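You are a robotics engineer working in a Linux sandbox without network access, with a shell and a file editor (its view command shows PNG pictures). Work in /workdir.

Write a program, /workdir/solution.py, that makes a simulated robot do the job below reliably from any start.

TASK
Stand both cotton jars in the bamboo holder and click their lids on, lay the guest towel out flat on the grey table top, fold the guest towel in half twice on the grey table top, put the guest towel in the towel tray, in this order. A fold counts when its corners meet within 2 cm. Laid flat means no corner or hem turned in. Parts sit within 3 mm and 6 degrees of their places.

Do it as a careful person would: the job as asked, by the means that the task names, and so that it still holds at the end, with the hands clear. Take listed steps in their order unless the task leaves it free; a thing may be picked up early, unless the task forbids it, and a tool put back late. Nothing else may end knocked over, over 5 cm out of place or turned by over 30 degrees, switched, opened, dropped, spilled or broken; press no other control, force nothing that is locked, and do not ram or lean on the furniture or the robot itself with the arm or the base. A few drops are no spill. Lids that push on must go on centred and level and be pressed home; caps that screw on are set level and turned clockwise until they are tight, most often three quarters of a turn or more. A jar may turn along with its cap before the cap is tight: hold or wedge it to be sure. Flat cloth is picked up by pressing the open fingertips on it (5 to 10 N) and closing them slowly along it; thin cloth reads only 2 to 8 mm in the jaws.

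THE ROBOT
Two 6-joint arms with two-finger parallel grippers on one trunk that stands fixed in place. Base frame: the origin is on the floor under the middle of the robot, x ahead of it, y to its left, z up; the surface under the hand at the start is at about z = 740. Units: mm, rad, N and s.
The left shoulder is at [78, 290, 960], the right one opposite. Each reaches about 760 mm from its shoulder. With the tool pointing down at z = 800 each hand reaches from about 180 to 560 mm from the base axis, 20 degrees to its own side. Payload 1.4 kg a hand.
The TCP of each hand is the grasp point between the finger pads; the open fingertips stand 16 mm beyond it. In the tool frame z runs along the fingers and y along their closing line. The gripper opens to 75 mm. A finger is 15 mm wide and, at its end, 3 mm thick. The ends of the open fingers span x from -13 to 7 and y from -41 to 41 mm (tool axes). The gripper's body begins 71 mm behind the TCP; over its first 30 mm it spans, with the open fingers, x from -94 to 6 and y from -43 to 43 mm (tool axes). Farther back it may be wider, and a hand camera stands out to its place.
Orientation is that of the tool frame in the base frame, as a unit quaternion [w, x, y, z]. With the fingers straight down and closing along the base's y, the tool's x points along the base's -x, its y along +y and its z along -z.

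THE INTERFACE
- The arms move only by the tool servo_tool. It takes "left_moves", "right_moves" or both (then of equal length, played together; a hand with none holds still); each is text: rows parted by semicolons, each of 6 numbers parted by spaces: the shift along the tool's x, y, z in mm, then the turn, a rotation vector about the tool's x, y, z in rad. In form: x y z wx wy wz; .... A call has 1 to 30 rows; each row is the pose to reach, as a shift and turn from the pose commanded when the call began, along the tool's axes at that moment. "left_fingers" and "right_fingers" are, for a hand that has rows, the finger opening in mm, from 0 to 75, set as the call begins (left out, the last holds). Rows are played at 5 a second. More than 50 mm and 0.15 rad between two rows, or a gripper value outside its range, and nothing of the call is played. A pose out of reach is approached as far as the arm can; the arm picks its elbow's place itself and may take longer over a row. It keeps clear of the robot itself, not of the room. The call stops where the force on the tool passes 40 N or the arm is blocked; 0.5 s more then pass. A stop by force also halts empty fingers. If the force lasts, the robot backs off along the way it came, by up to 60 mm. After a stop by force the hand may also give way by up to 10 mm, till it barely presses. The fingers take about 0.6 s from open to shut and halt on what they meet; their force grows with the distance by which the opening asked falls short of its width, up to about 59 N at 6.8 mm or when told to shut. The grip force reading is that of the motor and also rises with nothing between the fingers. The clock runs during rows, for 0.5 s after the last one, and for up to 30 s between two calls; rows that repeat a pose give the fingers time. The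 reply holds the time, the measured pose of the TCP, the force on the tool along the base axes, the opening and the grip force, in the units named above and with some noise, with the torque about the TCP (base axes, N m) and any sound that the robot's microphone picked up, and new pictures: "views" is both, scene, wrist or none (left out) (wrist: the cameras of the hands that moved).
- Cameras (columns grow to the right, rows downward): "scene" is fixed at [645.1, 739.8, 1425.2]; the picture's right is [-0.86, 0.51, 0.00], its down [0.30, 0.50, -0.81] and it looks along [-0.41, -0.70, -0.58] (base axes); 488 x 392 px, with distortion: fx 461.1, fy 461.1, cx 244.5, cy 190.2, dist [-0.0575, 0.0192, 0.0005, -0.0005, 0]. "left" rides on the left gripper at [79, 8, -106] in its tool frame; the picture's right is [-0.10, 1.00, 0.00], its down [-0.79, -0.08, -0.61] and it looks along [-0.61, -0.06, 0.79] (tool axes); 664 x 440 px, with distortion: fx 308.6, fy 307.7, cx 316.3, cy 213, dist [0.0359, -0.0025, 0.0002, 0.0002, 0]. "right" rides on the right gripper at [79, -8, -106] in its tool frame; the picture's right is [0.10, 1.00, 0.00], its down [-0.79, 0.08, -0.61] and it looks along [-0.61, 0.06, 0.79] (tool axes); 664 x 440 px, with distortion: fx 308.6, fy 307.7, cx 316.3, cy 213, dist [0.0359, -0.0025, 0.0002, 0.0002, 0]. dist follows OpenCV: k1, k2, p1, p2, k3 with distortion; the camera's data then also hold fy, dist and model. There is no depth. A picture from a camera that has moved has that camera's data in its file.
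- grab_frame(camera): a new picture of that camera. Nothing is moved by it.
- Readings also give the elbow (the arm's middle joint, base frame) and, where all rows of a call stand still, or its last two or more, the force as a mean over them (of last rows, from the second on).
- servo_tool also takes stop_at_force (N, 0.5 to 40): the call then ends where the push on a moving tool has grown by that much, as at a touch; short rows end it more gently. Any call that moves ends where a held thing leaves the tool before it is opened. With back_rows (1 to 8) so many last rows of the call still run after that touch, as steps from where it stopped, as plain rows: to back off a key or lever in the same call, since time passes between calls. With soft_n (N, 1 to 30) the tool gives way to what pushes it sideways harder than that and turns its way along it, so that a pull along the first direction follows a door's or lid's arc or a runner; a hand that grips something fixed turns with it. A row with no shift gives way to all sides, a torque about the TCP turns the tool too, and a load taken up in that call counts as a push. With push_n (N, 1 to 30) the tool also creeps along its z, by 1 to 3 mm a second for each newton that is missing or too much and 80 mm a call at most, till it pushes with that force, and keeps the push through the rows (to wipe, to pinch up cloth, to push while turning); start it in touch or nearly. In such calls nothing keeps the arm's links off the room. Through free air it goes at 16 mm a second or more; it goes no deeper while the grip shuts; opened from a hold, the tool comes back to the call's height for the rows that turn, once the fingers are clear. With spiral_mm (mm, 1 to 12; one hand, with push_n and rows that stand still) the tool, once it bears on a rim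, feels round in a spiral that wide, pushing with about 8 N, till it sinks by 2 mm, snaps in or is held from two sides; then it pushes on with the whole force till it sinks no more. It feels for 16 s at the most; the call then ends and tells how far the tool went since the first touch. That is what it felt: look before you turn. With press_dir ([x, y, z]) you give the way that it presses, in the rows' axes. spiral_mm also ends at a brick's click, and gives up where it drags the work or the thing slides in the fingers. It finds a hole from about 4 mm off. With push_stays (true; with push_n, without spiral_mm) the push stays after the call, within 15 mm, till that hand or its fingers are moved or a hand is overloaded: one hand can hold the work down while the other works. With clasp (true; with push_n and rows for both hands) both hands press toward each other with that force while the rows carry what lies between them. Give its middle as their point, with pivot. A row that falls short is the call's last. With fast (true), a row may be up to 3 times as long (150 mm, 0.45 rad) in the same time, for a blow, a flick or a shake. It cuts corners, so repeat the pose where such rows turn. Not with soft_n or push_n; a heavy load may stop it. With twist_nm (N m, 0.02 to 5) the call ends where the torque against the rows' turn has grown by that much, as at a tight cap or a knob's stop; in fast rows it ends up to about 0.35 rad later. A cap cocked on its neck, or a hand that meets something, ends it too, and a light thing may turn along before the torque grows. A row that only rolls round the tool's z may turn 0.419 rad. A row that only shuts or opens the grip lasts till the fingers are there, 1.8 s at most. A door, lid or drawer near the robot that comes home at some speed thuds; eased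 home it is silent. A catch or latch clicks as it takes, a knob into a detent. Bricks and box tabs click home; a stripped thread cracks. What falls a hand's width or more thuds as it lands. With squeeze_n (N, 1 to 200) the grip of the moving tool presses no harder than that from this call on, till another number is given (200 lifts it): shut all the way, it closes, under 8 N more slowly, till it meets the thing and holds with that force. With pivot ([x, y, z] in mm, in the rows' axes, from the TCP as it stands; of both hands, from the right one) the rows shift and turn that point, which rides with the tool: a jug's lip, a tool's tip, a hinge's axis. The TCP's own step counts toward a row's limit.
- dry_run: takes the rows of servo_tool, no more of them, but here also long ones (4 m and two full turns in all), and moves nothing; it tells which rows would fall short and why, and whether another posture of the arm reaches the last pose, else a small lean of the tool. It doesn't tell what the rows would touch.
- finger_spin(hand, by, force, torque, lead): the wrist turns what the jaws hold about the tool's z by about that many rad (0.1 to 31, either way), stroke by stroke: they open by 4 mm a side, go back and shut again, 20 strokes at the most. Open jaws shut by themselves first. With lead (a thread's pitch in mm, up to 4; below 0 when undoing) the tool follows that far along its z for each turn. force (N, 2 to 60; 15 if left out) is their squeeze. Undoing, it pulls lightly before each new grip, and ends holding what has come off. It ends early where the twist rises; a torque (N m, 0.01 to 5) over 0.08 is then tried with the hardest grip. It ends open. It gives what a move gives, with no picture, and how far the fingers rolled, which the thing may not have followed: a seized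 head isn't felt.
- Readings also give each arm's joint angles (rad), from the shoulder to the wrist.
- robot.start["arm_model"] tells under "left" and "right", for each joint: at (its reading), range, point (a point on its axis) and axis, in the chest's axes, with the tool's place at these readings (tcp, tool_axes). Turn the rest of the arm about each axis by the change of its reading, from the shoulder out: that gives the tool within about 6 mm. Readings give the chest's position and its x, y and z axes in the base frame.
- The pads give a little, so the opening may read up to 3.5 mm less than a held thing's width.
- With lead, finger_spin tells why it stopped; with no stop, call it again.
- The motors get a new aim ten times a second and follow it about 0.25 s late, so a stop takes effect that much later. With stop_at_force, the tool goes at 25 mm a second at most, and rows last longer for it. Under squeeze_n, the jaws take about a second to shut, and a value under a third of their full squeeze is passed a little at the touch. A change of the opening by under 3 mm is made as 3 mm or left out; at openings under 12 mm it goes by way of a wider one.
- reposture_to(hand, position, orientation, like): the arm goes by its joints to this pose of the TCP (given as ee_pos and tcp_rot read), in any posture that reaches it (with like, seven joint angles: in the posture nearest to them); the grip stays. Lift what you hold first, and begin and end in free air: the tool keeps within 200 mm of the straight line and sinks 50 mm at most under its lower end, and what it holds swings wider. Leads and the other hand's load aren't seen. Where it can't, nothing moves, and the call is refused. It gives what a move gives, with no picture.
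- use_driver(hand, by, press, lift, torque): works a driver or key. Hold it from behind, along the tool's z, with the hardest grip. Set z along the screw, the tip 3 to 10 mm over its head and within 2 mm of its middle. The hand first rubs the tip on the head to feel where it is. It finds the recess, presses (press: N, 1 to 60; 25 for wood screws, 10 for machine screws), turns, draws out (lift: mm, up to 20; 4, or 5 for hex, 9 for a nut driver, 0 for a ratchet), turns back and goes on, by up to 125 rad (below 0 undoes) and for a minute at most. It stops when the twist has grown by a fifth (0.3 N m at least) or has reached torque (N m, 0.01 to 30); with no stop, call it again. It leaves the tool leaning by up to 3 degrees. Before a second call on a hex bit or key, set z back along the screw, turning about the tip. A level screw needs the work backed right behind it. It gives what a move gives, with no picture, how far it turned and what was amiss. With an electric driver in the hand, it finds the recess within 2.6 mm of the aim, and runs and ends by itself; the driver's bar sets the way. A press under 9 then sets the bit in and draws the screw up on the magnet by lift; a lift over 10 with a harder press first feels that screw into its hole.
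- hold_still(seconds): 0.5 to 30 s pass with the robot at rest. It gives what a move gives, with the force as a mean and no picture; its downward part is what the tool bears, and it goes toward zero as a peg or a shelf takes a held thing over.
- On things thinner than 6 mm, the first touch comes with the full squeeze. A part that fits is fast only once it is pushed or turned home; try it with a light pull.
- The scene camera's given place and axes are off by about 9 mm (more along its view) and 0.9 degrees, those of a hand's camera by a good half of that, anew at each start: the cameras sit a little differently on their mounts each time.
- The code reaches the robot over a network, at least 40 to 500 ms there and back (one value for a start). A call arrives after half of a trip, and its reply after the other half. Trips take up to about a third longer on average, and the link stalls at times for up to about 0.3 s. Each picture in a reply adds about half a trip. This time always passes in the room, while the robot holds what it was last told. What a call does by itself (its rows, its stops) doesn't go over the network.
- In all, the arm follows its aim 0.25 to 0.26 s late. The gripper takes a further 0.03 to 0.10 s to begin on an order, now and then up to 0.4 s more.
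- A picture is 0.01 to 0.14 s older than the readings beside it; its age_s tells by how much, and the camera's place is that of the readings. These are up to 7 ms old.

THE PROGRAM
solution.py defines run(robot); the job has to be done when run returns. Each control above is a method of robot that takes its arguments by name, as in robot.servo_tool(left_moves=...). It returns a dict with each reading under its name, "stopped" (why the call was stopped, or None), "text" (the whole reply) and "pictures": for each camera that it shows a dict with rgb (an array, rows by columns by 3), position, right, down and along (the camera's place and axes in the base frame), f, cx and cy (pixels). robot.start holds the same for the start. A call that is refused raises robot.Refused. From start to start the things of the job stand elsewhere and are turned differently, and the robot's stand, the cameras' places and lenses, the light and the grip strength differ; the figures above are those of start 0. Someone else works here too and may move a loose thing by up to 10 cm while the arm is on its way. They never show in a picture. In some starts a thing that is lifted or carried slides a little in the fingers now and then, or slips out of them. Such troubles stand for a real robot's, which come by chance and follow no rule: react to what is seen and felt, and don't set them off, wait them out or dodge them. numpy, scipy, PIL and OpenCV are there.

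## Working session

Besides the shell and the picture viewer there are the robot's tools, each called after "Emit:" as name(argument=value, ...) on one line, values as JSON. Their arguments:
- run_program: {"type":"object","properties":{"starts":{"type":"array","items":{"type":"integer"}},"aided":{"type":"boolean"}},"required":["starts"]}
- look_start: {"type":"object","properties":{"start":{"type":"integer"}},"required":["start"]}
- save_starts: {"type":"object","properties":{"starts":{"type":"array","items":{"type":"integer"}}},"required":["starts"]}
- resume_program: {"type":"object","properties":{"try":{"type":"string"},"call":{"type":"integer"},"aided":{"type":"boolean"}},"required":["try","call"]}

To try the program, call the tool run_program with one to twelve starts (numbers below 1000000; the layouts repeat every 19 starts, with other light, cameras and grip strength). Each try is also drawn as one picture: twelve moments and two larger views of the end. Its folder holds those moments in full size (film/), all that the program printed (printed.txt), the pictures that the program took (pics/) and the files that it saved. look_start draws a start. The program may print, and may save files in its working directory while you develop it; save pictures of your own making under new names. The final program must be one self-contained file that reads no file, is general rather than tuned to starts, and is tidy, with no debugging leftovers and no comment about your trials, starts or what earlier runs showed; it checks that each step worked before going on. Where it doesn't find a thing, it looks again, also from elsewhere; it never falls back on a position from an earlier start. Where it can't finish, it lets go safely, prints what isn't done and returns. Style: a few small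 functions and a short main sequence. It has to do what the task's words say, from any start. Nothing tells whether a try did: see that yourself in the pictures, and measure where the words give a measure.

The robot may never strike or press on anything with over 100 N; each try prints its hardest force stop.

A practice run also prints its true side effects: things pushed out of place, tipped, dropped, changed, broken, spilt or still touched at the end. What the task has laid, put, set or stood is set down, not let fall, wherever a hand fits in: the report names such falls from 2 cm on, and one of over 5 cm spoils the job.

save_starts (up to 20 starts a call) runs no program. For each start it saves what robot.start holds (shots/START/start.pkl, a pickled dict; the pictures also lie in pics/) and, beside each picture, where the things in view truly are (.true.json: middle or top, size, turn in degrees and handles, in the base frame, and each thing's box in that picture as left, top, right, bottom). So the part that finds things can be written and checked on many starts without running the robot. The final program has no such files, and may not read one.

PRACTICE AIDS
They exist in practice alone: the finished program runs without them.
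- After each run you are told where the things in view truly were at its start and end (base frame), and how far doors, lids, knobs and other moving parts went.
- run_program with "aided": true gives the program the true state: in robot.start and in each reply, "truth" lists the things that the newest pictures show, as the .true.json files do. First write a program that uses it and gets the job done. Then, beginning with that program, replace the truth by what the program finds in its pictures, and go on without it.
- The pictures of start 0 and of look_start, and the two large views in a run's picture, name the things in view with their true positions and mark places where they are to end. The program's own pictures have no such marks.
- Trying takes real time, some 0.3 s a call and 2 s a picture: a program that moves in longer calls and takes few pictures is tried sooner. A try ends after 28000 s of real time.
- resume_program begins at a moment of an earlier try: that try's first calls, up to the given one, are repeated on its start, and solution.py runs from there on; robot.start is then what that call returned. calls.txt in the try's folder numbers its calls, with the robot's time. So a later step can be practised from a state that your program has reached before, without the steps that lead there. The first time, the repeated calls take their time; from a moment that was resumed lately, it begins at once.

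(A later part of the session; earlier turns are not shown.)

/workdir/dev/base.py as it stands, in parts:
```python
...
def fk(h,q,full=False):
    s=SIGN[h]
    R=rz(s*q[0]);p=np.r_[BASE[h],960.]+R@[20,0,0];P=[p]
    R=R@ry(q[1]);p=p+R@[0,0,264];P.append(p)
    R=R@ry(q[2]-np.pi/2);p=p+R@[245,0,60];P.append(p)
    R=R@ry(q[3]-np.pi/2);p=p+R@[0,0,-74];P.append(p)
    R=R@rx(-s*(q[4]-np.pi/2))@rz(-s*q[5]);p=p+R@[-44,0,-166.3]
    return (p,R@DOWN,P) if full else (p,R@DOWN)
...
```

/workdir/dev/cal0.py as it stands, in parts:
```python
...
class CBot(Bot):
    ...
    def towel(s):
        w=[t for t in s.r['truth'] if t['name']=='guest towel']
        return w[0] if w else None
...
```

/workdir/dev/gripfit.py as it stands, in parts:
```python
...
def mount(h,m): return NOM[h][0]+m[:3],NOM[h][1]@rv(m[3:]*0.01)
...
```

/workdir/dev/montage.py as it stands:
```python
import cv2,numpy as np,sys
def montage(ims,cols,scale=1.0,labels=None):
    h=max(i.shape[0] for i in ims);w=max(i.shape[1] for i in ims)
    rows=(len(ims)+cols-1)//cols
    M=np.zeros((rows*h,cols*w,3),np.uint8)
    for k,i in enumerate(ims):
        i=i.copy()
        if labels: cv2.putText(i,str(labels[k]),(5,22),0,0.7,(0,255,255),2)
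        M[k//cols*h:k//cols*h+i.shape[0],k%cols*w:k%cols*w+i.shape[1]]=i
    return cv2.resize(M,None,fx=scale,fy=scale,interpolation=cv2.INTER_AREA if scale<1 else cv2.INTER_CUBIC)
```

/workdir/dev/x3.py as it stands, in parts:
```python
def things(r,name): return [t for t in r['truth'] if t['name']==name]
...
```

```bash
cd /workdir; ls; ls dev runs; cat dev/base.py
```

```text
dev
pics
runs
shots
solution.py
start0
tmp
dev:
base.py
cal0.py
cam.py
edge.py
errfit.py
gripfit.py
kin0.py
montage.py
showlog.py
truepose.py
truepose2.py
x1.py
x2.py
x3.py
x4.py
x5.py

runs:
002_start0
003_start0
003_start19
004_start0
006_start0
006_start19
006_start38
007_start0
007_start19
007_start38
008_start0
import numpy as np, cv2, pickle, time
from scipy.spatial.transform import Rotation as Rot
np.set_printoptions(precision=1,suppress=True,linewidth=200)
HANDS=('left','right')
BASE={'left':np.array([60.,300.]),'right':np.array([60.,-300.])}
SIGN={'left':-1.,'right':1.}
LO=np.array([-2.583,-1.536,0.035,-1.536,0.035,-2.059]);HI=np.array([3.019,2.059,3.054,1.536,3.107,2.059])
DOWN=np.diag([-1.,1.,-1.])
def rv(v): return Rot.from_rotvec(v).as_matrix()
def rz(a): return rv([0,0,a])
def ry(a): return rv([0,a,0])
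def rx(a): return rv([a,0,0])
def vec(R): return Rot.from_matrix(R).as_rotvec()
def unit(v): v=np.asarray(v,float); return v/np.linalg.norm(v)
def fk(h,q,full=False):
    s=SIGN[h]
    R=rz(s*q[0]);p=np.r_[BASE[h],960.]+R@[20,0,0];P=[p]
    R=R@ry(q[1]);p=p+R@[0,0,264];P.append(p)
    R=R@ry(q[2]-np.pi/2);p=p+R@[245,0,60];P.append(p)
    R=R@ry(q[3]-np.pi/2);p=p+R@[0,0,-74];P.append(p)
    R=R@rx(-s*(q[4]-np.pi/2))@rz(-s*q[5]);p=p+R@[-44,0,-166.3]
    return (p,R@DOWN,P) if full else (p,R@DOWN)
def ik(h,p,R):
    s=SIGN[h];w=p-R@[44,0,166.3]
    d=w[:2]-BASE[h];az=np.arctan2(d[1],d[0]);M=rz(-az)@R@DOWN
    a,b,c=Rot.from_matrix(M).as_euler('YXZ')
    r=np.hypot(*d)-20+74*np.sin(a);z=w[2]-960+74*np.cos(a)
    L1,L2=264,np.hypot(245,60);D=np.hypot(r,z)
    if D>L1+L2-1e-6 or D<40: return None
    e=np.arccos((D*D-L1*L1-L2*L2)/(2*L1*L2))
    q2=np.arctan2(r,z)-np.arctan2(L2*np.sin(e),L1+L2*np.cos(e))
    q3=e+np.arctan2(60,245)
    return np.array([s*az,q2,q3,a+np.pi-q2-q3,np.pi/2-s*b,-s*c])
def margin(h,p,R):
    q=ik(h,p,R)
    if q is None: return -1
    return min((q-LO).min(),(HI-q).min(),q[2]-0.45)
def orient(az,tilt=0.,spin=0.):
    return rz(az)@ry(-tilt)@rz(spin)@DOWN
def azim(h,p):
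    d=np.asarray(p[:2])-BASE[h];return np.arctan2(d[1],d[0])
def quat(q): return Rot.from_quat([q[1],q[2],q[3],q[0]]).as_matrix()
def joints(r,h): return np.delete(np.array(r[h+'_joint angles']),2)
class Bot:
    def __init__(s,robot): s.robot=robot;s.r=robot.start;s.log=[]
    def pose(s,h): return np.array(s.r[h+'_ee_pos']),quat(s.r[h+'_tcp_rot'])
    def call(s,**k):
        s.r=s.robot.servo_tool(**k)
        if s.r['stopped']: print('  stopped',s.r['clock'],s.r['stopped'])
        return s.r
    def rows(s,h,path):
        p0,R0=s.pose(h)
        return '; '.join(' '.join('%.4f'%x for x in np.r_[R0.T@(p-p0),vec(R0.T@R)]) for p,R in path)
    def line(s,a,b,n):
        w=vec(a[1].T@b[1])
        return [(a[0]+(b[0]-a[0])*t,a[1]@rv(w*t)) for t in np.arange(1,n+1)/n]
    def steps(s,a,b,step,turn=0.14):
        return int(max(1,np.ceil(np.linalg.norm(b[0]-a[0])/step),np.ceil(np.linalg.norm(vec(a[1].T@b[1]))/turn)))
    def go(s,ways,step=45,fingers=None,hold=0,**k):
        """ways: {hand:[(p,R),...]}"""
        cur={h:s.pose(h) for h in ways};path={h:[] for h in ways}
        for i in range(len(next(iter(ways.values())))):
            tg={h:(np.array(ways[h][i][0],float),ways[h][i][1]) for h in ways}
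            n=max(s.steps(cur[h],tg[h],step) for h in ways)
            for h in ways: path[h]+=s.line(cur[h],tg[h],n)
            cur=tg
        for h in ways: path[h]+=[path[h][-1]]*hold
        N=len(path[h]);views=k.pop('views',None)
        for i in range(0,N,30):
            a=dict(k)
            for h in ways:
                a[h+'_moves']=s.rows(h,path[h][i:i+30])
                if fingers is not None: a[h+'_fingers']=fingers
            if views and i+30>=N: a['views']=views
            s.call(**a)
            if s.r['stopped']: break
        return s.r
    def move(s,h,p,R=None,**k):
        return s.go({h:[(p,s.pose(h)[1] if R is None else R)]},**k)
    def shot(s,cam):
        r=s.robot.grab_frame(camera=cam);pic=r['pictures'][cam]
        d=dict(pic=pic,cam=cam,r={k:v for k,v in s.r.items() if k not in('pictures','text')},truth=r.get('truth'))
        s.log.append(d);return d
    def save(s,name='log.pkl'): pickle.dump(s.log,open(name,'wb'))
```

```bash
cd /workdir; cat dev/cal0.py; cat dev/cam.py; cat dev/edge.py; cat dev/gripfit.py
```

```text
def axes(h,q):
    s=SIGN[h];R=rz(s*q[0]);y=R[:,1];R4=R@ry(q[1]+q[2]+q[3]-np.pi);R5=R4@rx(-s*(q[4]-np.pi/2))
    return np.array([[0,0,s],y,y,y,-s*R4[:,0],-s*R5[:,2]])
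def torque(h,q):
    p,R,P=fk(h,q,True);A=axes(h,q);piv=[np.r_[BASE[h],960],P[0],P[1],P[2],P[3],P[3]]
    C=[((P[0]+P[1])/2,1.3,1),((P[1]+P[2])/2,1.0,2),((P[2]+P[3])/2,.45,3),(P[3]+R[:,2]*15,.4,4),(P[3]+R@[8,0,80],.75,5)]
    return np.array([sum(A[j]@np.cross(c-piv[j],[0,0,-9.81*m]) for c,m,k in C if k>=j) for j in range(6)])/1000
CAL={'left':np.array([-0.22,-0.5,-0.39,-4.06,0.52,-3.85,0,1.18,2.35,4.49,20.13,0,-8.17,-3.44,2.8,-0.4,-0.73,0.08]),
 'right':np.array([0.09,3.22,-2.01,-9.44,-2.24,-0.61,0,0.15,2.15,-0.33,24.18,0,-22.27,-6.24,6.76,0.16,-1.83,0.03])}
def truepose(h,q):
    x=CAL[h];p,R=fk(h,q+x[:6]*.01+x[6:12]*.001*torque(h,q));B=rv(x[15:18]*.01);c=np.r_[BASE[h],960]
    return c+B@(p-c)+x[12:15],B@R
class CBot(Bot):
    def pose(s,h):
        p,R=Bot.pose(s,h);q=ik(h,p,R)
        return truepose(h,joints(s.r,h) if q is None else q)
    def toread(s,h,p,R):
        a,A=np.array(p,float),R
        for _ in range(3):
            q=ik(h,a,A)
            if q is None: break
            t,T=truepose(h,q);a=a+p-t;A=R@T.T@A
        return a,A
    def rows(s,h,path):
        p0,R0=Bot.pose(s,h)
        return '; '.join(' '.join('%.4f'%x for x in np.r_[R0.T@(p-p0),vec(R0.T@R)]) for p,R in [s.toread(h,*w) for w in path])
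    def go(s,ways,step=42,**k): return Bot.go(s,ways,step=step,**k)
    def steps(s,a,b,step,turn=0.125): return Bot.steps(s,a,b,step,turn)
    def still(s,hs,n,fingers=None,**k):
        for h in ([hs] if isinstance(hs,str) else hs):
            k[h+'_moves']=';'.join(['0 0 0 0 0 0']*n)
            if fingers is not None: k[h+'_fingers']=fingers
        return s.call(**k)
    def towel(s):
        w=[t for t in s.r['truth'] if t['name']=='guest towel']
        return w[0] if w else None
    def st(s,tag,h='left'):
        r=s.r;w=s.towel()
        if not hasattr(s,'t0'): s.t0=time.time()
        print(tag,'t%.0f/%.0f'%(r['clock'],time.time()-s.t0),s.pose(h)[0],'Fz',r[h+'_ft_force'][2],'op',r[h+'_opening'],r[h+'_finger_force'],(str([[int(x) for x in c] for c in w['own_corners']]).replace(' ',''),w['lies_open']) if w else None)
from base import *
def campose(pic): return np.array(pic['position'],float),Rot.from_matrix(np.array([pic['right'],pic['down'],pic['along']]).T).as_matrix()
def project(pic,pose,X):
    c=(np.asarray(X,float)-pose[0])@pose[1];z=np.maximum(c[...,2],1e-3);x=c[...,0]/z;y=c[...,1]/z
    k1,k2,p1,p2,_=pic['dist'];r=np.minimum(x*x+y*y,3);g=1+k1*r+k2*r*r
    return np.stack([pic['f']*(x*g+2*p1*x*y+p2*(r+2*x*x))+pic['cx'],pic['fy']*(y*g+p1*(r+2*y*y)+2*p2*x*y)+pic['cy']],-1)
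def rays(pic,pose,uv):
    K=np.array([[pic['f'],0,pic['cx']],[0,pic['fy'],pic['cy']],[0,0,1]])
    n=cv2.undistortPoints(np.asarray(uv,float).reshape(-1,1,2),K,np.array(pic['dist'],float)).reshape(-1,2)
    return np.c_[n,np.ones(len(n))]@pose[1].T
def onplane(pic,pose,uv,z):
    d=rays(pic,pose,uv);return pose[0]+d*((z-pose[0][2])/d[:,2:])
def circle(c,r,z,n=60):
    a=np.linspace(0,2*np.pi,n);return np.c_[c[0]+r*np.cos(a),c[1]+r*np.sin(a),np.full(n,z)]
def rect(c,yaw,a,b,z,n=12):
    P=np.array([[1,1],[-1,1],[-1,-1],[1,-1],[1,1]])*[a/2,b/2];P=np.vstack([np.linspace(P[i],P[i+1],n) for i in range(4)])
    return np.c_[P@rz(yaw)[:2,:2].T+np.array(c[:2]),np.full(len(P),z)]
def wire(t):
    c=t.get('centre',t.get('top'));n=t['name'];y=np.radians(t.get('yaw',0))
    if n=='bamboo holder':
        d=rz(y)[:,0]*40
        return [rect(c,y,160,73,760),rect(c,y,160,73,740),circle(c+d,26,760),circle(c-d,26,760)]
    if 'jar' in n: return [circle(c,24.5,c[2]+35),circle(c,24.5,c[2]-35)]
    if 'lid' in n: return [circle(c,24.5,c[2]),circle(c,8,c[2]+14)]
    if n=='towel tray': return [rect(c,y,230,290,765)]
    if n=='grey table top': return [rect(c,y,1380,680,740,60)]
    return []
def draw(im,pic,pose,curves,col=(0,0,255),s=1):
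    for C in curves:
        ok=((C-pose[0])@pose[1])[:,2]>30;uv=(project(pic,pose,C)+.5)*s-.5
        for i in range(len(C)-1):
            if ok[i] and ok[i+1] and np.abs(uv[i:i+2]).max()<1500*s: cv2.line(im,tuple((uv[i]*16).astype(int)),tuple((uv[i+1]*16).astype(int)),col,1,cv2.LINE_AA,4)
    return im
from cam import *
from scipy.ndimage import map_coordinates
NOM={'left':(np.array([79.5,7.9,-105.7]),rv([-0.496,-0.548,1.602])),'right':(np.array([79.5,-7.9,-105.7]),rv([-0.533,-0.484,1.416]))}
FING=np.array([[6.3,60,-48.8],[6,45.1,-12.1],[5.8,40.2,16],[4.6,37.9,16],[-5.1,37.6,15.2],[-17.5,37.6,1.4],[-45,39.3,-30]])
def samp(g,u): return map_coordinates(g,[u[...,1],u[...,0]],order=1,mode='nearest')
def chans(pic):
    a=cv2.GaussianBlur(pic['rgb'].astype(np.float32),(0,0),0.7);f=a[::4,::4].reshape(-1,3)
    s=(f.max(1)-f.min(1))/(f.max(1)+1);l=f.mean(1);ok=(s<0.22)&(l>0.6*np.percentile(l,90))
    a=a/np.median(f[ok],0)
    return dict(wood=a[...,0]-a[...,2],green=2*(a[...,1]-a[...,0]),lum=a.mean(2),dark=-a.mean(2))
def hull(pic,pose,P,step=3):
    if (((P-pose[0])@pose[1])[:,2]<30).any(): return np.zeros((0,3)),np.zeros((0,3))
    u=project(pic,pose,P);k=cv2.convexHull(u.astype(np.float32),returnPoints=False)[:,0];X=[];T=[]
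    for a,b in zip(k,np.roll(k,-1)):
        n=int(min(60,max(1,np.linalg.norm(u[a]-u[b])/step)));t=((np.arange(n)+.5)/n)[:,None]
        X.append(P[a]*(1-t)+P[b]*t);T.append(np.tile(P[b]-P[a],(n,1)))
    return np.vstack(X),np.vstack(T)
def normals(pic,pose,X,T):
    u=project(pic,pose,X);t=project(pic,pose,X+0.01*T/np.linalg.norm(T,axis=1,keepdims=True))-u
    t/=np.linalg.norm(t,axis=1,keepdims=True)+1e-12;return u,np.c_[t[:,1],-t[:,0]]
def find(g,u,n,w,signed=True,thr=0.03):
    o=np.arange(-w-1,w+1.1,.25);P=samp(g,u[:,None]+o[None,:,None]*n[:,None])
    D=P[:,:-4]-P[:,4:];o=o[2:-2]
    if not signed: D=abs(D)
    k=D.argmax(1);s=D[np.arange(len(k)),k]
    return u+n*o[k][:,None],(s>thr)&(k>0)&(k<D.shape[1]-1)
DIM=dict(hl=160,hw=73,ht=760,pr=26,pd=40,lr=24.5,l0=748,l1=752.5,jr=24.5,ji=21.5,jt=809,jb=741.5,tl=230,tw=290,tt=764)
def model(t,D=DIM):
    c=np.array(t.get('centre',t.get('top')),float);n=t['name'];y=np.radians(t.get('yaw',0));C=lambda c,r,z:circle(c,r,z,49)[:-1]
    if n=='bamboo holder':
        d=rz(y)[:,0]*D['pd']
        return [(np.vstack([rect(c,y,D['hl'],D['hw'],z,1) for z in (740,D['ht'])]),'wood',True),(C(c+d,D['pr'],D['ht']),'dark',True),(C(c-d,D['pr'],D['ht']),'dark',True)]
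    if 'jar' in n:
        S=np.vstack([C(c,D['jr'],D['jt']),C(c,D['jr'],D['jb'])])
        return [(S,'green',True)] if 'pad' in n else [(C(c,D['ji'],D['jt']),'dark',True)]
    if 'lid' in n: return [(np.vstack([C(c,D['lr'],D['l0']),C(c,D['lr'],D['l1'])]),'wood',True)]
    if n=='towel tray': return [(np.vstack([rect(c,y,D['tl'],D['tw'],z,1) for z in (741,D['tt'])]),'dark',True)]
    return []
def gripper_mask(pic,h,m,op=75):
    M=np.zeros(pic['rgb'].shape[:2],np.uint8);mt=(NOM[h][0]+m[:3],NOM[h][1]@rv(m[3:]*0.01))
    for s in (1,-1):
        F=np.vstack([FING,[[-45,39,-70],[6,62,-75]]])-[0,(75-op)/2,0]
        cv2.fillPoly(M,[project(pic,mt,F*[1,s,1]).astype(np.int32)],1)
    M[int(project(pic,mt,np.array([6,0,-60.]))[1])-15:]=1
    return cv2.dilate(M,np.ones((11,11),np.uint8))
import sys;sys.path.insert(0,'/workdir/dev')
from cam import *
from montage import *
from scipy.ndimage import map_coordinates
from scipy.optimize import least_squares
from scipy.sparse import lil_matrix
np.set_printoptions(precision=2)
NOM={'left':(np.array([79.5,7.9,-105.7]),rv([-0.496,-0.548,1.602])),'right':(np.array([79.5,-7.9,-105.7]),rv([-0.533,-0.484,1.416]))}
def mount(h,m): return NOM[h][0]+m[:3],NOM[h][1]@rv(m[3:]*0.01)
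L=pickle.load(open('runs/003_start0/log.pkl','rb'));pic0=L[6]['pic']
A=[(72,610),(122,530),(437,232),(519,121),(531,121),(548,175),(553,300),(547,700)]
B=[(1097,565),(1030,150),(1031,85),(1044,70),(1052,73),(1142,175),(1430,378),(1462,408),(1640,625)]
YA=[-62,-60,-43,-40.5,-37.5,-37.5,-37.5,-37.5];YB=[37.5,37.5,37.5,37.5,40.5,43,58,60,62]
def lift(P,Y):
    d=rays(pic0,NOM['left'],(np.array(P)+.5)/3-.5+[60,140]);c=NOM['left'][0]
    return c+d*((np.array(Y)-c[1])/d[:,1])[:,None]
F=np.array([[7.3,60.5,-59],[7.3,60.5,-53.5],[7.3,43.3,-13.5],[7.3,40.3,16],[7.3,37.5,16],[-5.7,37.5,16],[-18.4,37.5,2.4],[-44,37.5,-30]])
def full(F): return np.vstack([F*[1,-1,1],F[::-1]])
V=full(F);side=np.r_[-np.ones(8),np.ones(8)]
segs=[(i,i+1) for i in range(7)]+[(i,i+1) for i in range(8,15)]
def samples(V0):
    W=[]
    for a,b in segs:
        n=max(2,int(np.linalg.norm(np.diff(project(pic0,NOM['left'],V0[[a,b]]),axis=0))/5))
        for t in ((np.arange(n)+.5)/n if n>2 else [.4,.6]): W.append((a,b,t))
    W=np.array(W);return W[:,0].astype(int),W[:,1].astype(int),W[:,2:]
ia,ib,tt=samples(V)
def pts(V,h,op):
    U=V.copy();U[:,1]-=side*(75-op)/2
    if h=='right':U[:,1]*=-1
    return U[ia]*(1-tt)+U[ib]*tt,U[ib]-U[ia]
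def proj(V,h,op,m,pic):
    X,T=pts(V,h,op);M=mount(h,m);u=project(pic,M,X);t=project(pic,M,X+T*0.01)-u
    t/=np.linalg.norm(t,axis=1,keepdims=True);n=np.c_[t[:,1],-t[:,0]]*(1 if h=='left' else -1)
    return u,n
def samp(g,u): return map_coordinates(g,[u[...,1],u[...,0]],order=1,mode='nearest')
def gray(pic): return cv2.GaussianBlur(pic['rgb'].max(2).astype(np.float32),(0,0),0.8)
def coarse(g,V,h,op,pic):
    g=np.log(cv2.GaussianBlur(g,(0,0),1.5)+10);best=(-1,)
    S=np.stack(np.meshgrid(np.arange(-50,51,2),np.arange(-50,51,2)),-1).reshape(-1,1,2)
    for dz in np.arange(-18,19,3):
      for ro in (-2.5,0,2.5):
        m=np.r_[NOM[h][1][:,2]*dz,0,0,ro];u,n=proj(V,h,op,m,pic);u=u[::3];n=n[::3]
        sc=np.clip(samp(g,u+S+3*n)-samp(g,u+S-3*n),-.3,.5).mean(1);k=sc.argmax()
        if sc[k]>best[0]: best=(sc[k],m,S[k,0])
    m=best[1].copy();m[:3]-=NOM[h][1][:,:2]@best[2]*110/308
    return m
def edges(g,u,n,w):
    o=np.arange(-w,w+.1,.25);P=samp(g,u[:,None]+o[None,:,None]*n[:,None])
    D=P[:,4:]-P[:,:-4];k=D.argmax(1);s=D[np.arange(len(k)),k]
    return u+n*o[2:-2][k][:,None],(s>4)&(k>0)&(k<D.shape[1]-1)
obs=[];keys=[]
for s in range(40):
    d=pickle.load(open(f'shots/{s}/start.pkl','rb'))
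    for h in HANDS: keys.append((s,h));obs.append([len(keys)-1,h,75,d['pictures'][h]])
obs.append([0,'left',75,L[6]['pic']])
L4=pickle.load(open('runs/004_start0/log.pkl','rb'))
obs.append([0,'left',36,L4[0]['pic']])
G=[gray(o[3]) for o in obs]
M=pickle.load(open('tmp/grip.pkl','rb'))[1]
V0=V.copy()
for it,w in enumerate((4,3,2.5,2.5,2.5,2.5)):
    E=[]
    for o,g in zip(obs,G):
        u,n=proj(V,o[1],o[2],M[o[0]],o[3]);e,ok=edges(g,u,n,w+(4 if o[2]<75 and it<3 else 0))
        if o[2]<75: ok&=~np.isin(ia,[3,4,5,6,8,9,10,11]) if o[2]==0 else (u[:,1]<325)
        E.append((e,n,ok*(3 if o[2]<75 else 1)))
    def res(x):
        V=full(x[:24].reshape(-1,3));M=x[24:].reshape(-1,6);r=[]
        for o,(e,n,ok) in zip(obs,E):
            u=project(o[3],mount(o[1],M[o[0]]),pts(V,o[1],o[2])[0]);r.append(((u-e)*n).sum(1)*ok/0.3)
        r.append((M/[4,4,4,.6,.6,.6]).ravel());r.append((V-V0).ravel()/1.0);r.append((V[[0,7,3,4],2]-V0[[0,7,3,4],2])/.03)
        r.append((V[[4,5,6,7,8,9,10,11],1]-V0[[4,5,6,7,8,9,10,11],1])/0.3)
        return np.concatenate(r)
    x=np.r_[V[:7:-1].ravel(),M.ravel()];N=len(ia);r=res(x);S=lil_matrix((len(r),len(x)))
    for j,o in enumerate(obs): S[j*N:(j+1)*N,:24]=1;S[j*N:(j+1)*N,24+6*o[0]:30+6*o[0]]=1
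    k=len(obs)*N
    for j in range(480): S[k+j,24+j]=1
    S[k+480:,:24]=1
    from scipy.optimize._numdiff import approx_derivative,group_columns
    gr=group_columns(S)
    for _ in range(4):
        r=res(x);J=approx_derivative(res,x,method='2-point',abs_step=1e-4,sparsity=(S,gr)).tocsr();wt=np.ones(len(r));wt[:k]=1/(1+(r[:k]/(w*.8))**2)
        H=(J.T@J.multiply(wt[:,None])).toarray();x=x-np.linalg.solve(H,J.T@(wt*r))
    V=full(x[:24].reshape(-1,3));M=x[24:].reshape(-1,6);r=res(x)[:k]*.3
    print(it,np.median(np.abs(r[r!=0])),M[::2].mean(0),M[1::2].mean(0),M.std(0))
print(V)
pickle.dump((V,M),open('tmp/grip.pkl','wb'))
ims=[]
for j in (0,8,12,19,81):
    o=obs[j];im=o[3]['rgb'][...,::-1].copy();u,_=proj(V,o[1],o[2],M[o[0]],o[3])
    for p in u: cv2.circle(im,tuple((p*16).astype(int)),12,(0,0,255),-1,cv2.LINE_AA,4)
    ims.append(cv2.resize(im[150:300,180:500],None,fx=2,fy=2,interpolation=cv2.INTER_CUBIC))
cv2.imwrite('tmp/v.png',montage(ims,3))
print(np.median(np.abs(r.reshape(-1,N)),axis=1))
```

```bash
cd /workdir; cat dev/montage.py dev/showlog.py dev/x5.py dev/errfit.py; cat shots/0/pics/*scene.true.json | head -120; ls start0/pics shots/0/pics runs/008_start0
```

```text
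import cv2,numpy as np,sys
def montage(ims,cols,scale=1.0,labels=None):
    h=max(i.shape[0] for i in ims);w=max(i.shape[1] for i in ims)
    rows=(len(ims)+cols-1)//cols
    M=np.zeros((rows*h,cols*w,3),np.uint8)
    for k,i in enumerate(ims):
        i=i.copy()
        if labels: cv2.putText(i,str(labels[k]),(5,22),0,0.7,(0,255,255),2)
        M[k//cols*h:k//cols*h+i.shape[0],k%cols*w:k%cols*w+i.shape[1]]=i
    return cv2.resize(M,None,fx=scale,fy=scale,interpolation=cv2.INTER_AREA if scale<1 else cv2.INTER_CUBIC)
import sys,pickle;sys.path.insert(0,'/workdir/dev')
from montage import *
ims=[];lab=[]
cols=int(sys.argv[1]);sc=float(sys.argv[2])
for a in sys.argv[3:]:
    run,idx=a.split('=');L=pickle.load(open(f'/workdir/runs/{run}/log.pkl','rb'))
    for i in (eval('['+idx+']') if idx else range(len(L))):
        if i<len(L): ims.append(L[i]['pic']['rgb'][...,::-1]);lab.append(run.split('start')[-1]+':%d'%i)
cv2.imwrite('/workdir/tmp/v.png',montage(ims,cols,sc,lab))
def run(robot):
    b=CBot(robot);h='left'
    print(open('/workdir/dev/montage.py').read()[:20])
    b.move('right',[330,-380,960],orient(0.3,0.5))
    b.move(h,[330,130,900],orient(0))
    def dry(p,R):
        p0,R0=Bot.pose(b,h)
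        t=robot.dry_run(left_moves=' '.join('%.4f'%x for x in np.r_[R0.T@(p-p0),vec(R0.T@R)]))['text']
        return t
    for z,tilt,yaw in ((760,0,0),(800,0,0),(850,0,0),(760,0,-1.5),(760,0.5,0),(830,.5,0)):
        for x in range(380,130,-15):
            t=dry(np.array([x,130,z]),orient(yaw,tilt))
            if 'short' in t and 'row 1' in t: print(z,tilt,yaw,x,t[30:150]);break
    H=np.array([527,192,0])+rz(np.radians(-112))[:,0]*39
    R=orient(azim(h,H),0.3)
    b.go({h:[(H+[0,0,850],R),(H+[0,0,790],R)]},fingers=0,hold=2)
    b.move(h,b.pose(h)[0]-R[:,2]*16*[1,1,0]-[0,0,22],step=5,stop_at_force=6);b.st('in');b.shot(h)
    b.move(h,b.pose(h)[0]+[-50,0,0],step=8,stop_at_force=25);b.st('pull');b.shot(h)
    b.move(h,b.pose(h)[0]+[5,0,60])
    b.save()
import sys;sys.path.insert(0,'/workdir/dev')
from edge import *
from scipy.optimize import least_squares
np.set_printoptions(precision=2)
O=pickle.load(open('tmp/true.pkl','rb'))
def axes(h,q):
    s=SIGN[h];R=rz(s*q[0]);y=R[:,1];R4=R@ry(q[1]+q[2]+q[3]-np.pi);R5=R4@rx(-s*(q[4]-np.pi/2))
    return np.array([[0,0,s],y,y,y,-s*R4[:,0],-s*R5[:,2]])
def torque(h,q):
    p,R,P=fk(h,q,True);A=axes(h,q);piv=[np.r_[BASE[h],960],P[0],P[1],P[2],P[3],P[3]]
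    C=[((P[0]+P[1])/2,1.3,1),((P[1]+P[2])/2,1.0,2),((P[2]+P[3])/2,.45,3),(P[3]+R[:,2]*15,.4,4),(P[3]+R@[8,0,80],.75,5)]
    return np.array([sum(A[j]@np.cross(c-piv[j],[0,0,-9.81*m]) for c,m,k in C if k>=j) for j in range(6)])/1000
for o in O: o['qq']=ik(o['h'],*o['tool']);o['tau']=torque(o['h'],o['qq'])
print(O[3]['tau'],O[3]['qq']-O[3]['q'])
def tool(o,x,mode):
    dq=x[:6]*.01+(x[6:12]*.001*o['tau'] if 'c' in mode else 0)
    p,R=fk(o['h'],o['qq']+dq)
    if 't' in mode: p=p+R@x[12:15];R=R@rv(x[15:18]*.01)
    if 'b' in mode: B=rv(x[21:24]*.01);c=np.r_[BASE[o['h']],960];p=c+B@(p-c)+x[18:21];R=B@R
    return p,R
def camp(o,x,mode):
    p,R=tool(o,x,mode);h=o['h'];m=o['m']
    return p+R@(NOM[h][0]+m[:3]),R@NOM[h][1]@rv(m[3:]*.01)
for s in (0,19,38):
  for h in HANDS:
    D=[o for o in O if o['s']==s and o['h']==h]
    for o in D:
        f=lambda y:((project(o['pic'],(o['cam'][0]+y[:3],o['cam'][1]@rv(y[3:]*.01)),o['X'])-o['E'])*o['N']).sum(1)
        r0=f(np.zeros(6));J=np.array([f(np.eye(6)[i]*.01)-r0 for i in range(6)]).T*100;w=1/(1+(r0/.6)**2)
        H=J.T@(J*w[:,None])/30+np.eye(6)*1e-3;o['W']=np.linalg.cholesky(H).T
    for mode in ('','c','t','ct','cb','ctb'):
        def dev(o,x): c=camp(o,x,mode);return np.r_[c[0]-o['cam'][0],vec(o['cam'][1].T@c[1])*100]
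        res=lambda x:np.r_[np.concatenate([o['W']@dev(o,x) for o in D]),x/np.r_[[5]*6,[20]*6,[5]*3,[3]*3,[5]*3,[3]*3]]
        r=least_squares(res,np.zeros(24),loss='soft_l1');dv=np.array([dev(o,r.x) for o in D])
        print(s,h[0],'%3s'%mode,'%5.0f'%r.cost,np.median(abs(dv),0),r.x[:6],r.x[7:12] if 'c' in mode else '',r.x[12:18] if 't' in mode else '',r.x[18:] if 'b' in mode else '')
{"time_s": 0.0, "things": [{"name": "bamboo holder", "centre": [527.0, 192.0, 750.0], "size": [160.0, 73.0, 20.0], "yaw": -112.0, "tilt": 0, "foot_top_z": [740.0, 760.0], "box": [119, 292, 164, 374]}, {"name": "cotton bud jar", "centre": [230.0, 400.0, 775.0], "size": [49.0, 49.0, 70.0], "yaw": 92.0, "tilt": 0, "foot_top_z": [740.0, 810.0], "box": [329, 307, 362, 354]}, {"name": "cotton pad jar", "centre": [349.0, 171.0, 775.0], "size": [49.0, 49.0, 70.0], "yaw": 56.0, "tilt": 0, "foot_top_z": [740.0, 810.0], "box": [209, 256, 234, 297]}, {"name": "bamboo lid", "centre": [243.0, 314.0, 754.0], "size": [49.0, 49.0, 28.0], "yaw": -116.0, "tilt": 0, "foot_top_z": [740.0, 768.0], "box": [295, 301, 321, 323]}, {"name": "bamboo lid", "centre": [349.0, 297.0, 754.0], "size": [49.0, 49.0, 28.0], "yaw": -87.0, "tilt": 0, "foot_top_z": [740.0, 768.0], "box": [243, 318, 269, 341]}, {"name": "guest towel", "centre": [405.0, -76.0, 758.0], "corners": [[496.0, -124.0, 743.0], [497.0, 75.0, 743.0], [288.0, -25.0, 744.0], [388.0, -186.0, 768.0]], "top_z": 809.0, "own_corners": [[349.0, -105.0, 743.0], [450.0, -182.0, 743.0], [497.0, 75.0, 743.0], [314.0, -78.0, 775.0]], "lies_open": 0.33, "box": [105, 194, 205, 287]}, {"name": "grey table top", "top": [538.0, -100.0, 740.0], "size": [1380.0, 680.0], "yaw": -90.0}, {"name": "tray", "top": [388.0, -475.0, 746.0], "size": [218.0, 278.0], "yaw": -90.0}, {"name":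 "towel tray", "centre": [388.0, -475.0, 752.0], "size": [230.0, 290.0, 25.0], "yaw": -90.0, "tilt": 0, "foot_top_z": [740.0, 765.0], "box": [46, 122, 165, 188]}]}runs/008_start0:
calls.txt
film
film.png
log.pkl
pics
printed.txt
solution.py

shots/0/pics:
000_left.json
000_left.png
000_left.true.json
000_right.json
000_right.png
000_right.true.json
000_scene.json
000_scene.png
000_scene.true.json

start0/pics:
000_left.json
000_left.png
000_right.json
000_right.png
000_scene.json
000_scene.png
```

View /workdir/start0/pics/000_scene.png

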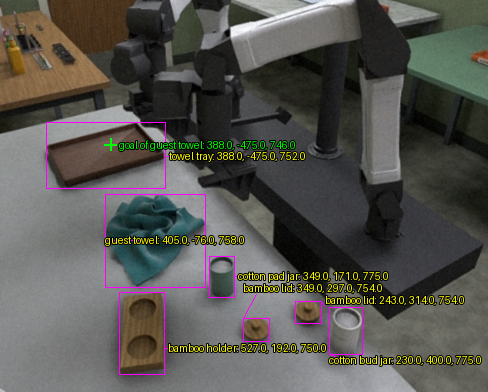

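View /workdir/start0/pics/000_left.png

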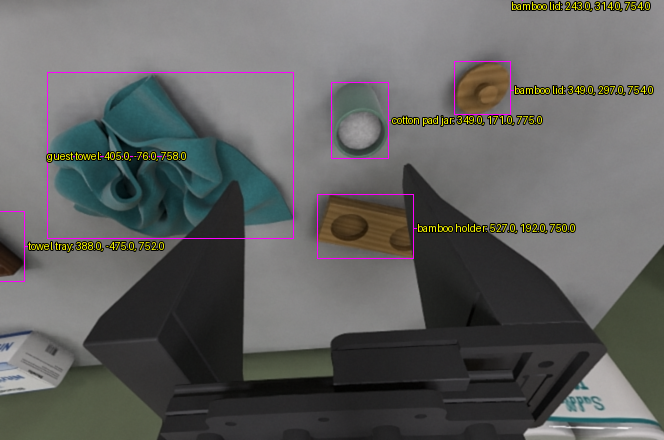

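```bash
mkdir -p /workdir/src && cd /workdir && cat > src/p1_geometry.py <<'EOF'
"""Stand two cotton jars in their holder and lid them; flatten, fold and put away a guest towel.

The arms' readings are centimetres and degrees off, so the program first looks round with the hand
cameras and fits the arms' errors together with the places of the things. All poses after that are
true ones: 4 x 4 matrices in the base frame, in millimetres.
"""
import itertools

import cv2
import numpy as np
from scipy.ndimage import map_coordinates
from scipy.optimize import least_squares
from scipy.spatial.transform import Rotation

TABLE = 740.0
UP = np.array([0.0, 0.0, 1.0])


class Failed(Exception):
    """A step could not be done."""


# ---------------------------------------------------------------- geometry

def turn(vector):
    return cv2.Rodrigues(np.asarray(vector, float))[0]


def turn_of(rotation):
    return Rotation.from_matrix(rotation).as_rotvec()


def about_y(angle):
    return turn([0, angle, 0])


def about_z(angle):
    return turn([0, 0, angle])


def frame(place=(0, 0, 0), rotation=None):
    pose = np.eye(4)
    pose[:3, 3] = place
    if rotation is not None:
        pose[:3, :3] = rotation
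    return pose


def nudge(twist):
    return frame(twist[:3], turn(twist[3:]))


def inverse(pose):
    return frame(-pose[:3, 3] @ pose[:3, :3], pose[:3, :3].T)


def carry(pose, points):
    return np.asarray(points, float) @ pose[:3, :3].T + pose[:3, 3]


def shifted(pose, shift):
    return frame(shift) @ pose


def between(first, last, share):
    swing = turn(share * turn_of(first[:3, :3].T @ last[:3, :3]))
    return frame(first[:3, 3] + share * (last[:3, 3] - first[:3, 3]), first[:3, :3] @ swing)


def length(vector):
    return np.linalg.norm(vector, axis=-1)


def unit(vector):
    return vector / (length(vector)[..., None] + 1e-12)


def heading(vector):
    return np.arctan2(vector[1], vector[0])


def toward(angle):
    return np.array([np.cos(angle), np.sin(angle)])


def left_of(vector):
    return np.stack([-vector[..., 1], vector[..., 0]], -1)


def at_height(place, z):
    return np.array([place[0], place[1], z])


def off_segment(points, first, last):
    share = np.clip((points - first) @ (last - first) / (length(last - first) ** 2 + 1e-9), 0, 1)
    return length(points - first - share[..., None] * (last - first))


# ---------------------------------------------------------------- the arms' geometry

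DOWN = np.diag([-1.0, 1.0, -1.0])
LOWEST = np.array([-2.583, -1.536, 0.45, -1.536, 0.035, -2.059])
HIGHEST = np.array([3.019, 2.059, 3.054, 1.536, 3.107, 2.059])
UPPER_ARM, FOREARM, WRIST_DROP = 264.0, np.array([245.0, 0, 60]), 74.0
WRIST_TO_TCP = np.array([44.0, 0, 166.3])
# The arm's errors: six joint offsets, the shift and lean of its foot, the give of three joints.
USUAL_ERRORS = np.r_[np.zeros(12), 1e-3, 2e-3, 4e-3]
ERROR_SPREAD = np.r_[[0.05] * 6, [15.0] * 3, 0.012, 0.012, 0.002, 1e-3, 1.5e-3, 3e-3]
CAMERA_MOUNT = {"left": frame([79.5, 7.9, -105.7], turn([-0.496, -0.548, 1.602])),
                "right": frame([79.5, -7.9, -105.7], turn([-0.533, -0.484, 1.416]))}


def aimed(bearing, tilt=0.0, spin=0.0):
    """The tool pointing down, leaned out along a bearing by tilt and rolled about its axis by spin."""
    return about_z(bearing) @ about_y(-tilt) @ about_z(spin) @ DOWN


class Arm:
    """One arm: its chain of joints, its fitted errors and its camera's mount."""

    def __init__(self, name):
        self.name = name
        self.side = 1.0 if name == "left" else -1.0
        self.foot = np.array([60.0, 300.0 * self.side, 960.0])
        self.errors = USUAL_ERRORS.copy()
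        self.mount = CAMERA_MOUNT[name]
        self.reading = self.joints = self.opening = self.force = None

    def chain(self, joints):
        """The tool's pose and the places of shoulder, elbow and the two wrist joints, as built."""
        rotation = about_z(-self.side * joints[0])
        places = [self.foot + rotation[:, 0] * 20]
        links = (UP * UPPER_ARM, FOREARM, -UP * WRIST_DROP)
        for angle, link in zip(joints[1:4] - [0, np.pi / 2, np.pi / 2], links):
            rotation = rotation @ about_y(angle)
            places.append(places[-1] + rotation @ link)
        rotation = rotation @ turn([self.side * (joints[4] - np.pi / 2), 0, 0])
        rotation = rotation @ about_z(self.side * joints[5]) @ DOWN
        return frame(places[-1] + rotation @ WRIST_TO_TCP, rotation), np.array(places)

    def solve(self, pose):
        """The joint angles of a pose as built; one out of reach gives a straight elbow."""
        wrist = carry(pose, -WRIST_TO_TCP) - self.foot
        bearing = heading(wrist)
        m = about_z(-bearing) @ pose[:3, :3] @ DOWN
        pitch, sway = np.arctan2(m[0, 2], m[2, 2]), np.arcsin(np.clip(-m[1, 2], -1, 1))
        out = length(wrist[:2]) - 20 + WRIST_DROP * np.sin(pitch)
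        up = wrist[2] + WRIST_DROP * np.cos(pitch)
        fore = length(FOREARM)
        bend = np.arccos(np.clip((out**2 + up**2 - UPPER_ARM**2 - fore**2) / (2 * UPPER_ARM * fore), -1, 1))
        shoulder = np.arctan2(out, up) - np.arctan2(fore * np.sin(bend), UPPER_ARM + fore * np.cos(bend))
        elbow = bend + np.arctan2(FOREARM[2], FOREARM[0])
        return np.array([-self.side * bearing, shoulder, elbow, pitch + np.pi - shoulder - elbow,
                         np.pi / 2 + self.side * sway, self.side * np.arctan2(m[1, 0], m[1, 1])])

    def load(self, joints):
        """The torque of the arm's own weight on its three pitch joints, in N m."""
        tool, places = self.chain(joints)
        middles = np.vstack([(places[:3] + places[1:]) / 2, places[3] + tool[:3, :3] @ [5, 0, 57]])
        weights = np.array([12.8, 9.8, 4.4, 11.3])
        out = toward(-self.side * joints[0]) / 1000
        return np.array([weights[k:] @ (middles[k:, :2] - places[k, :2]) @ out for k in range(3)])

    def truly(self, joints, errors=None, load=None):
        """Where the tool truly is when the motors read these angles."""
        errors = self.errors if errors is None else errors
        give = np.r_[0, errors[12:] * (self.load(joints) if load is None else load), 0, 0]
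        stand = frame(self.foot) @ nudge(errors[6:12]) @ frame(-self.foot)
        return stand @ self.chain(joints + errors[:6] + give)[0]

    def to_joints(self, pose):
        """The motor angles that put the tool truly at a pose."""
        stand = frame(self.foot) @ nudge(self.errors[6:12]) @ frame(-self.foot)
        joints = self.solve(inverse(stand) @ pose)
        return joints - self.errors[:6] - np.r_[0, self.errors[12:] * self.load(joints), 0, 0]

    def slack(self, pose):
        """How far, in rad, the joints stay from their ends at a pose; below zero it is out of reach."""
        joints = self.to_joints(pose)
        return min((joints - LOWEST).min(), (HIGHEST - joints).min())

    def bearing(self, place):
        return heading(np.asarray(place)[:2] - self.foot[:2])

    def distance(self, place):
        return length(np.asarray(place)[:2] - self.foot[:2])

    def polar(self, inward, distance, z, tilt=0.0, spin=0.0):
        """A pose by its bearing toward the robot's middle and its distance from the arm's foot."""
        bearing = -self.side * inward
        place = at_height(self.foot[:2] + distance * toward(bearing), z)
        return frame(place, aimed(bearing, tilt, -self.side * spin))

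    @property
    def pose(self):
        return self.truly(self.joints)

    @property
    def place(self):
        return self.pose[:3, 3]
EOF
cat > tmp/t1.py <<'EOF'
import sys;sys.path.insert(0,'/workdir/dev')
import base
exec(open('/workdir/src/p1_geometry.py').read())
np.set_printoptions(precision=3,suppress=True,linewidth=200)
exec('from base import *\n'+open('/workdir/dev/cal0.py').read().split('CAL=')[0],G:={})
for h in ('left','right'):
    a=Arm(h);q=np.array([.3,.2,1.7,1.1,1.3,.6]);T,P=a.chain(q);p,R=base.fk(h,q)
    print(abs(T-frame(p,R)).max(),a.solve(T)-q,a.load(q),G['torque'](h,q))
    a.errors=USUAL_ERRORS+ERROR_SPREAD*np.random.randn(15);print(a.truly(a.to_joints(T))-T)
import timeit;print(timeit.timeit(lambda:a.slack(T),number=1000),timeit.timeit(lambda:a.truly(q,a.errors,np.ones(3)),number=1000))
EOF
python3 tmp/t1.py
```

```text
3.3306690738754696e-16 [-0. -0. -0.  0.  0. -0.] [7.03  5.357 0.181] [ 0.     7.028  5.355  0.18   0.203 -0.018]
[[-0.     0.     0.     0.041]
 [ 0.    -0.    -0.    -0.016]
 [-0.    -0.     0.     0.005]
 [ 0.     0.     0.     0.   ]]
3.3306690738754696e-16 [-0. -0. -0.  0.  0. -0.] [7.03  5.357 0.181] [ 0.     7.028  5.355  0.18   0.203 -0.018]
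[[-0.    -0.     0.    -0.032]
 [ 0.    -0.     0.    -0.009]
 [-0.     0.     0.     0.062]
 [ 0.     0.     0.     0.   ]]
0.16756982700007939 0.0962652840003102
```

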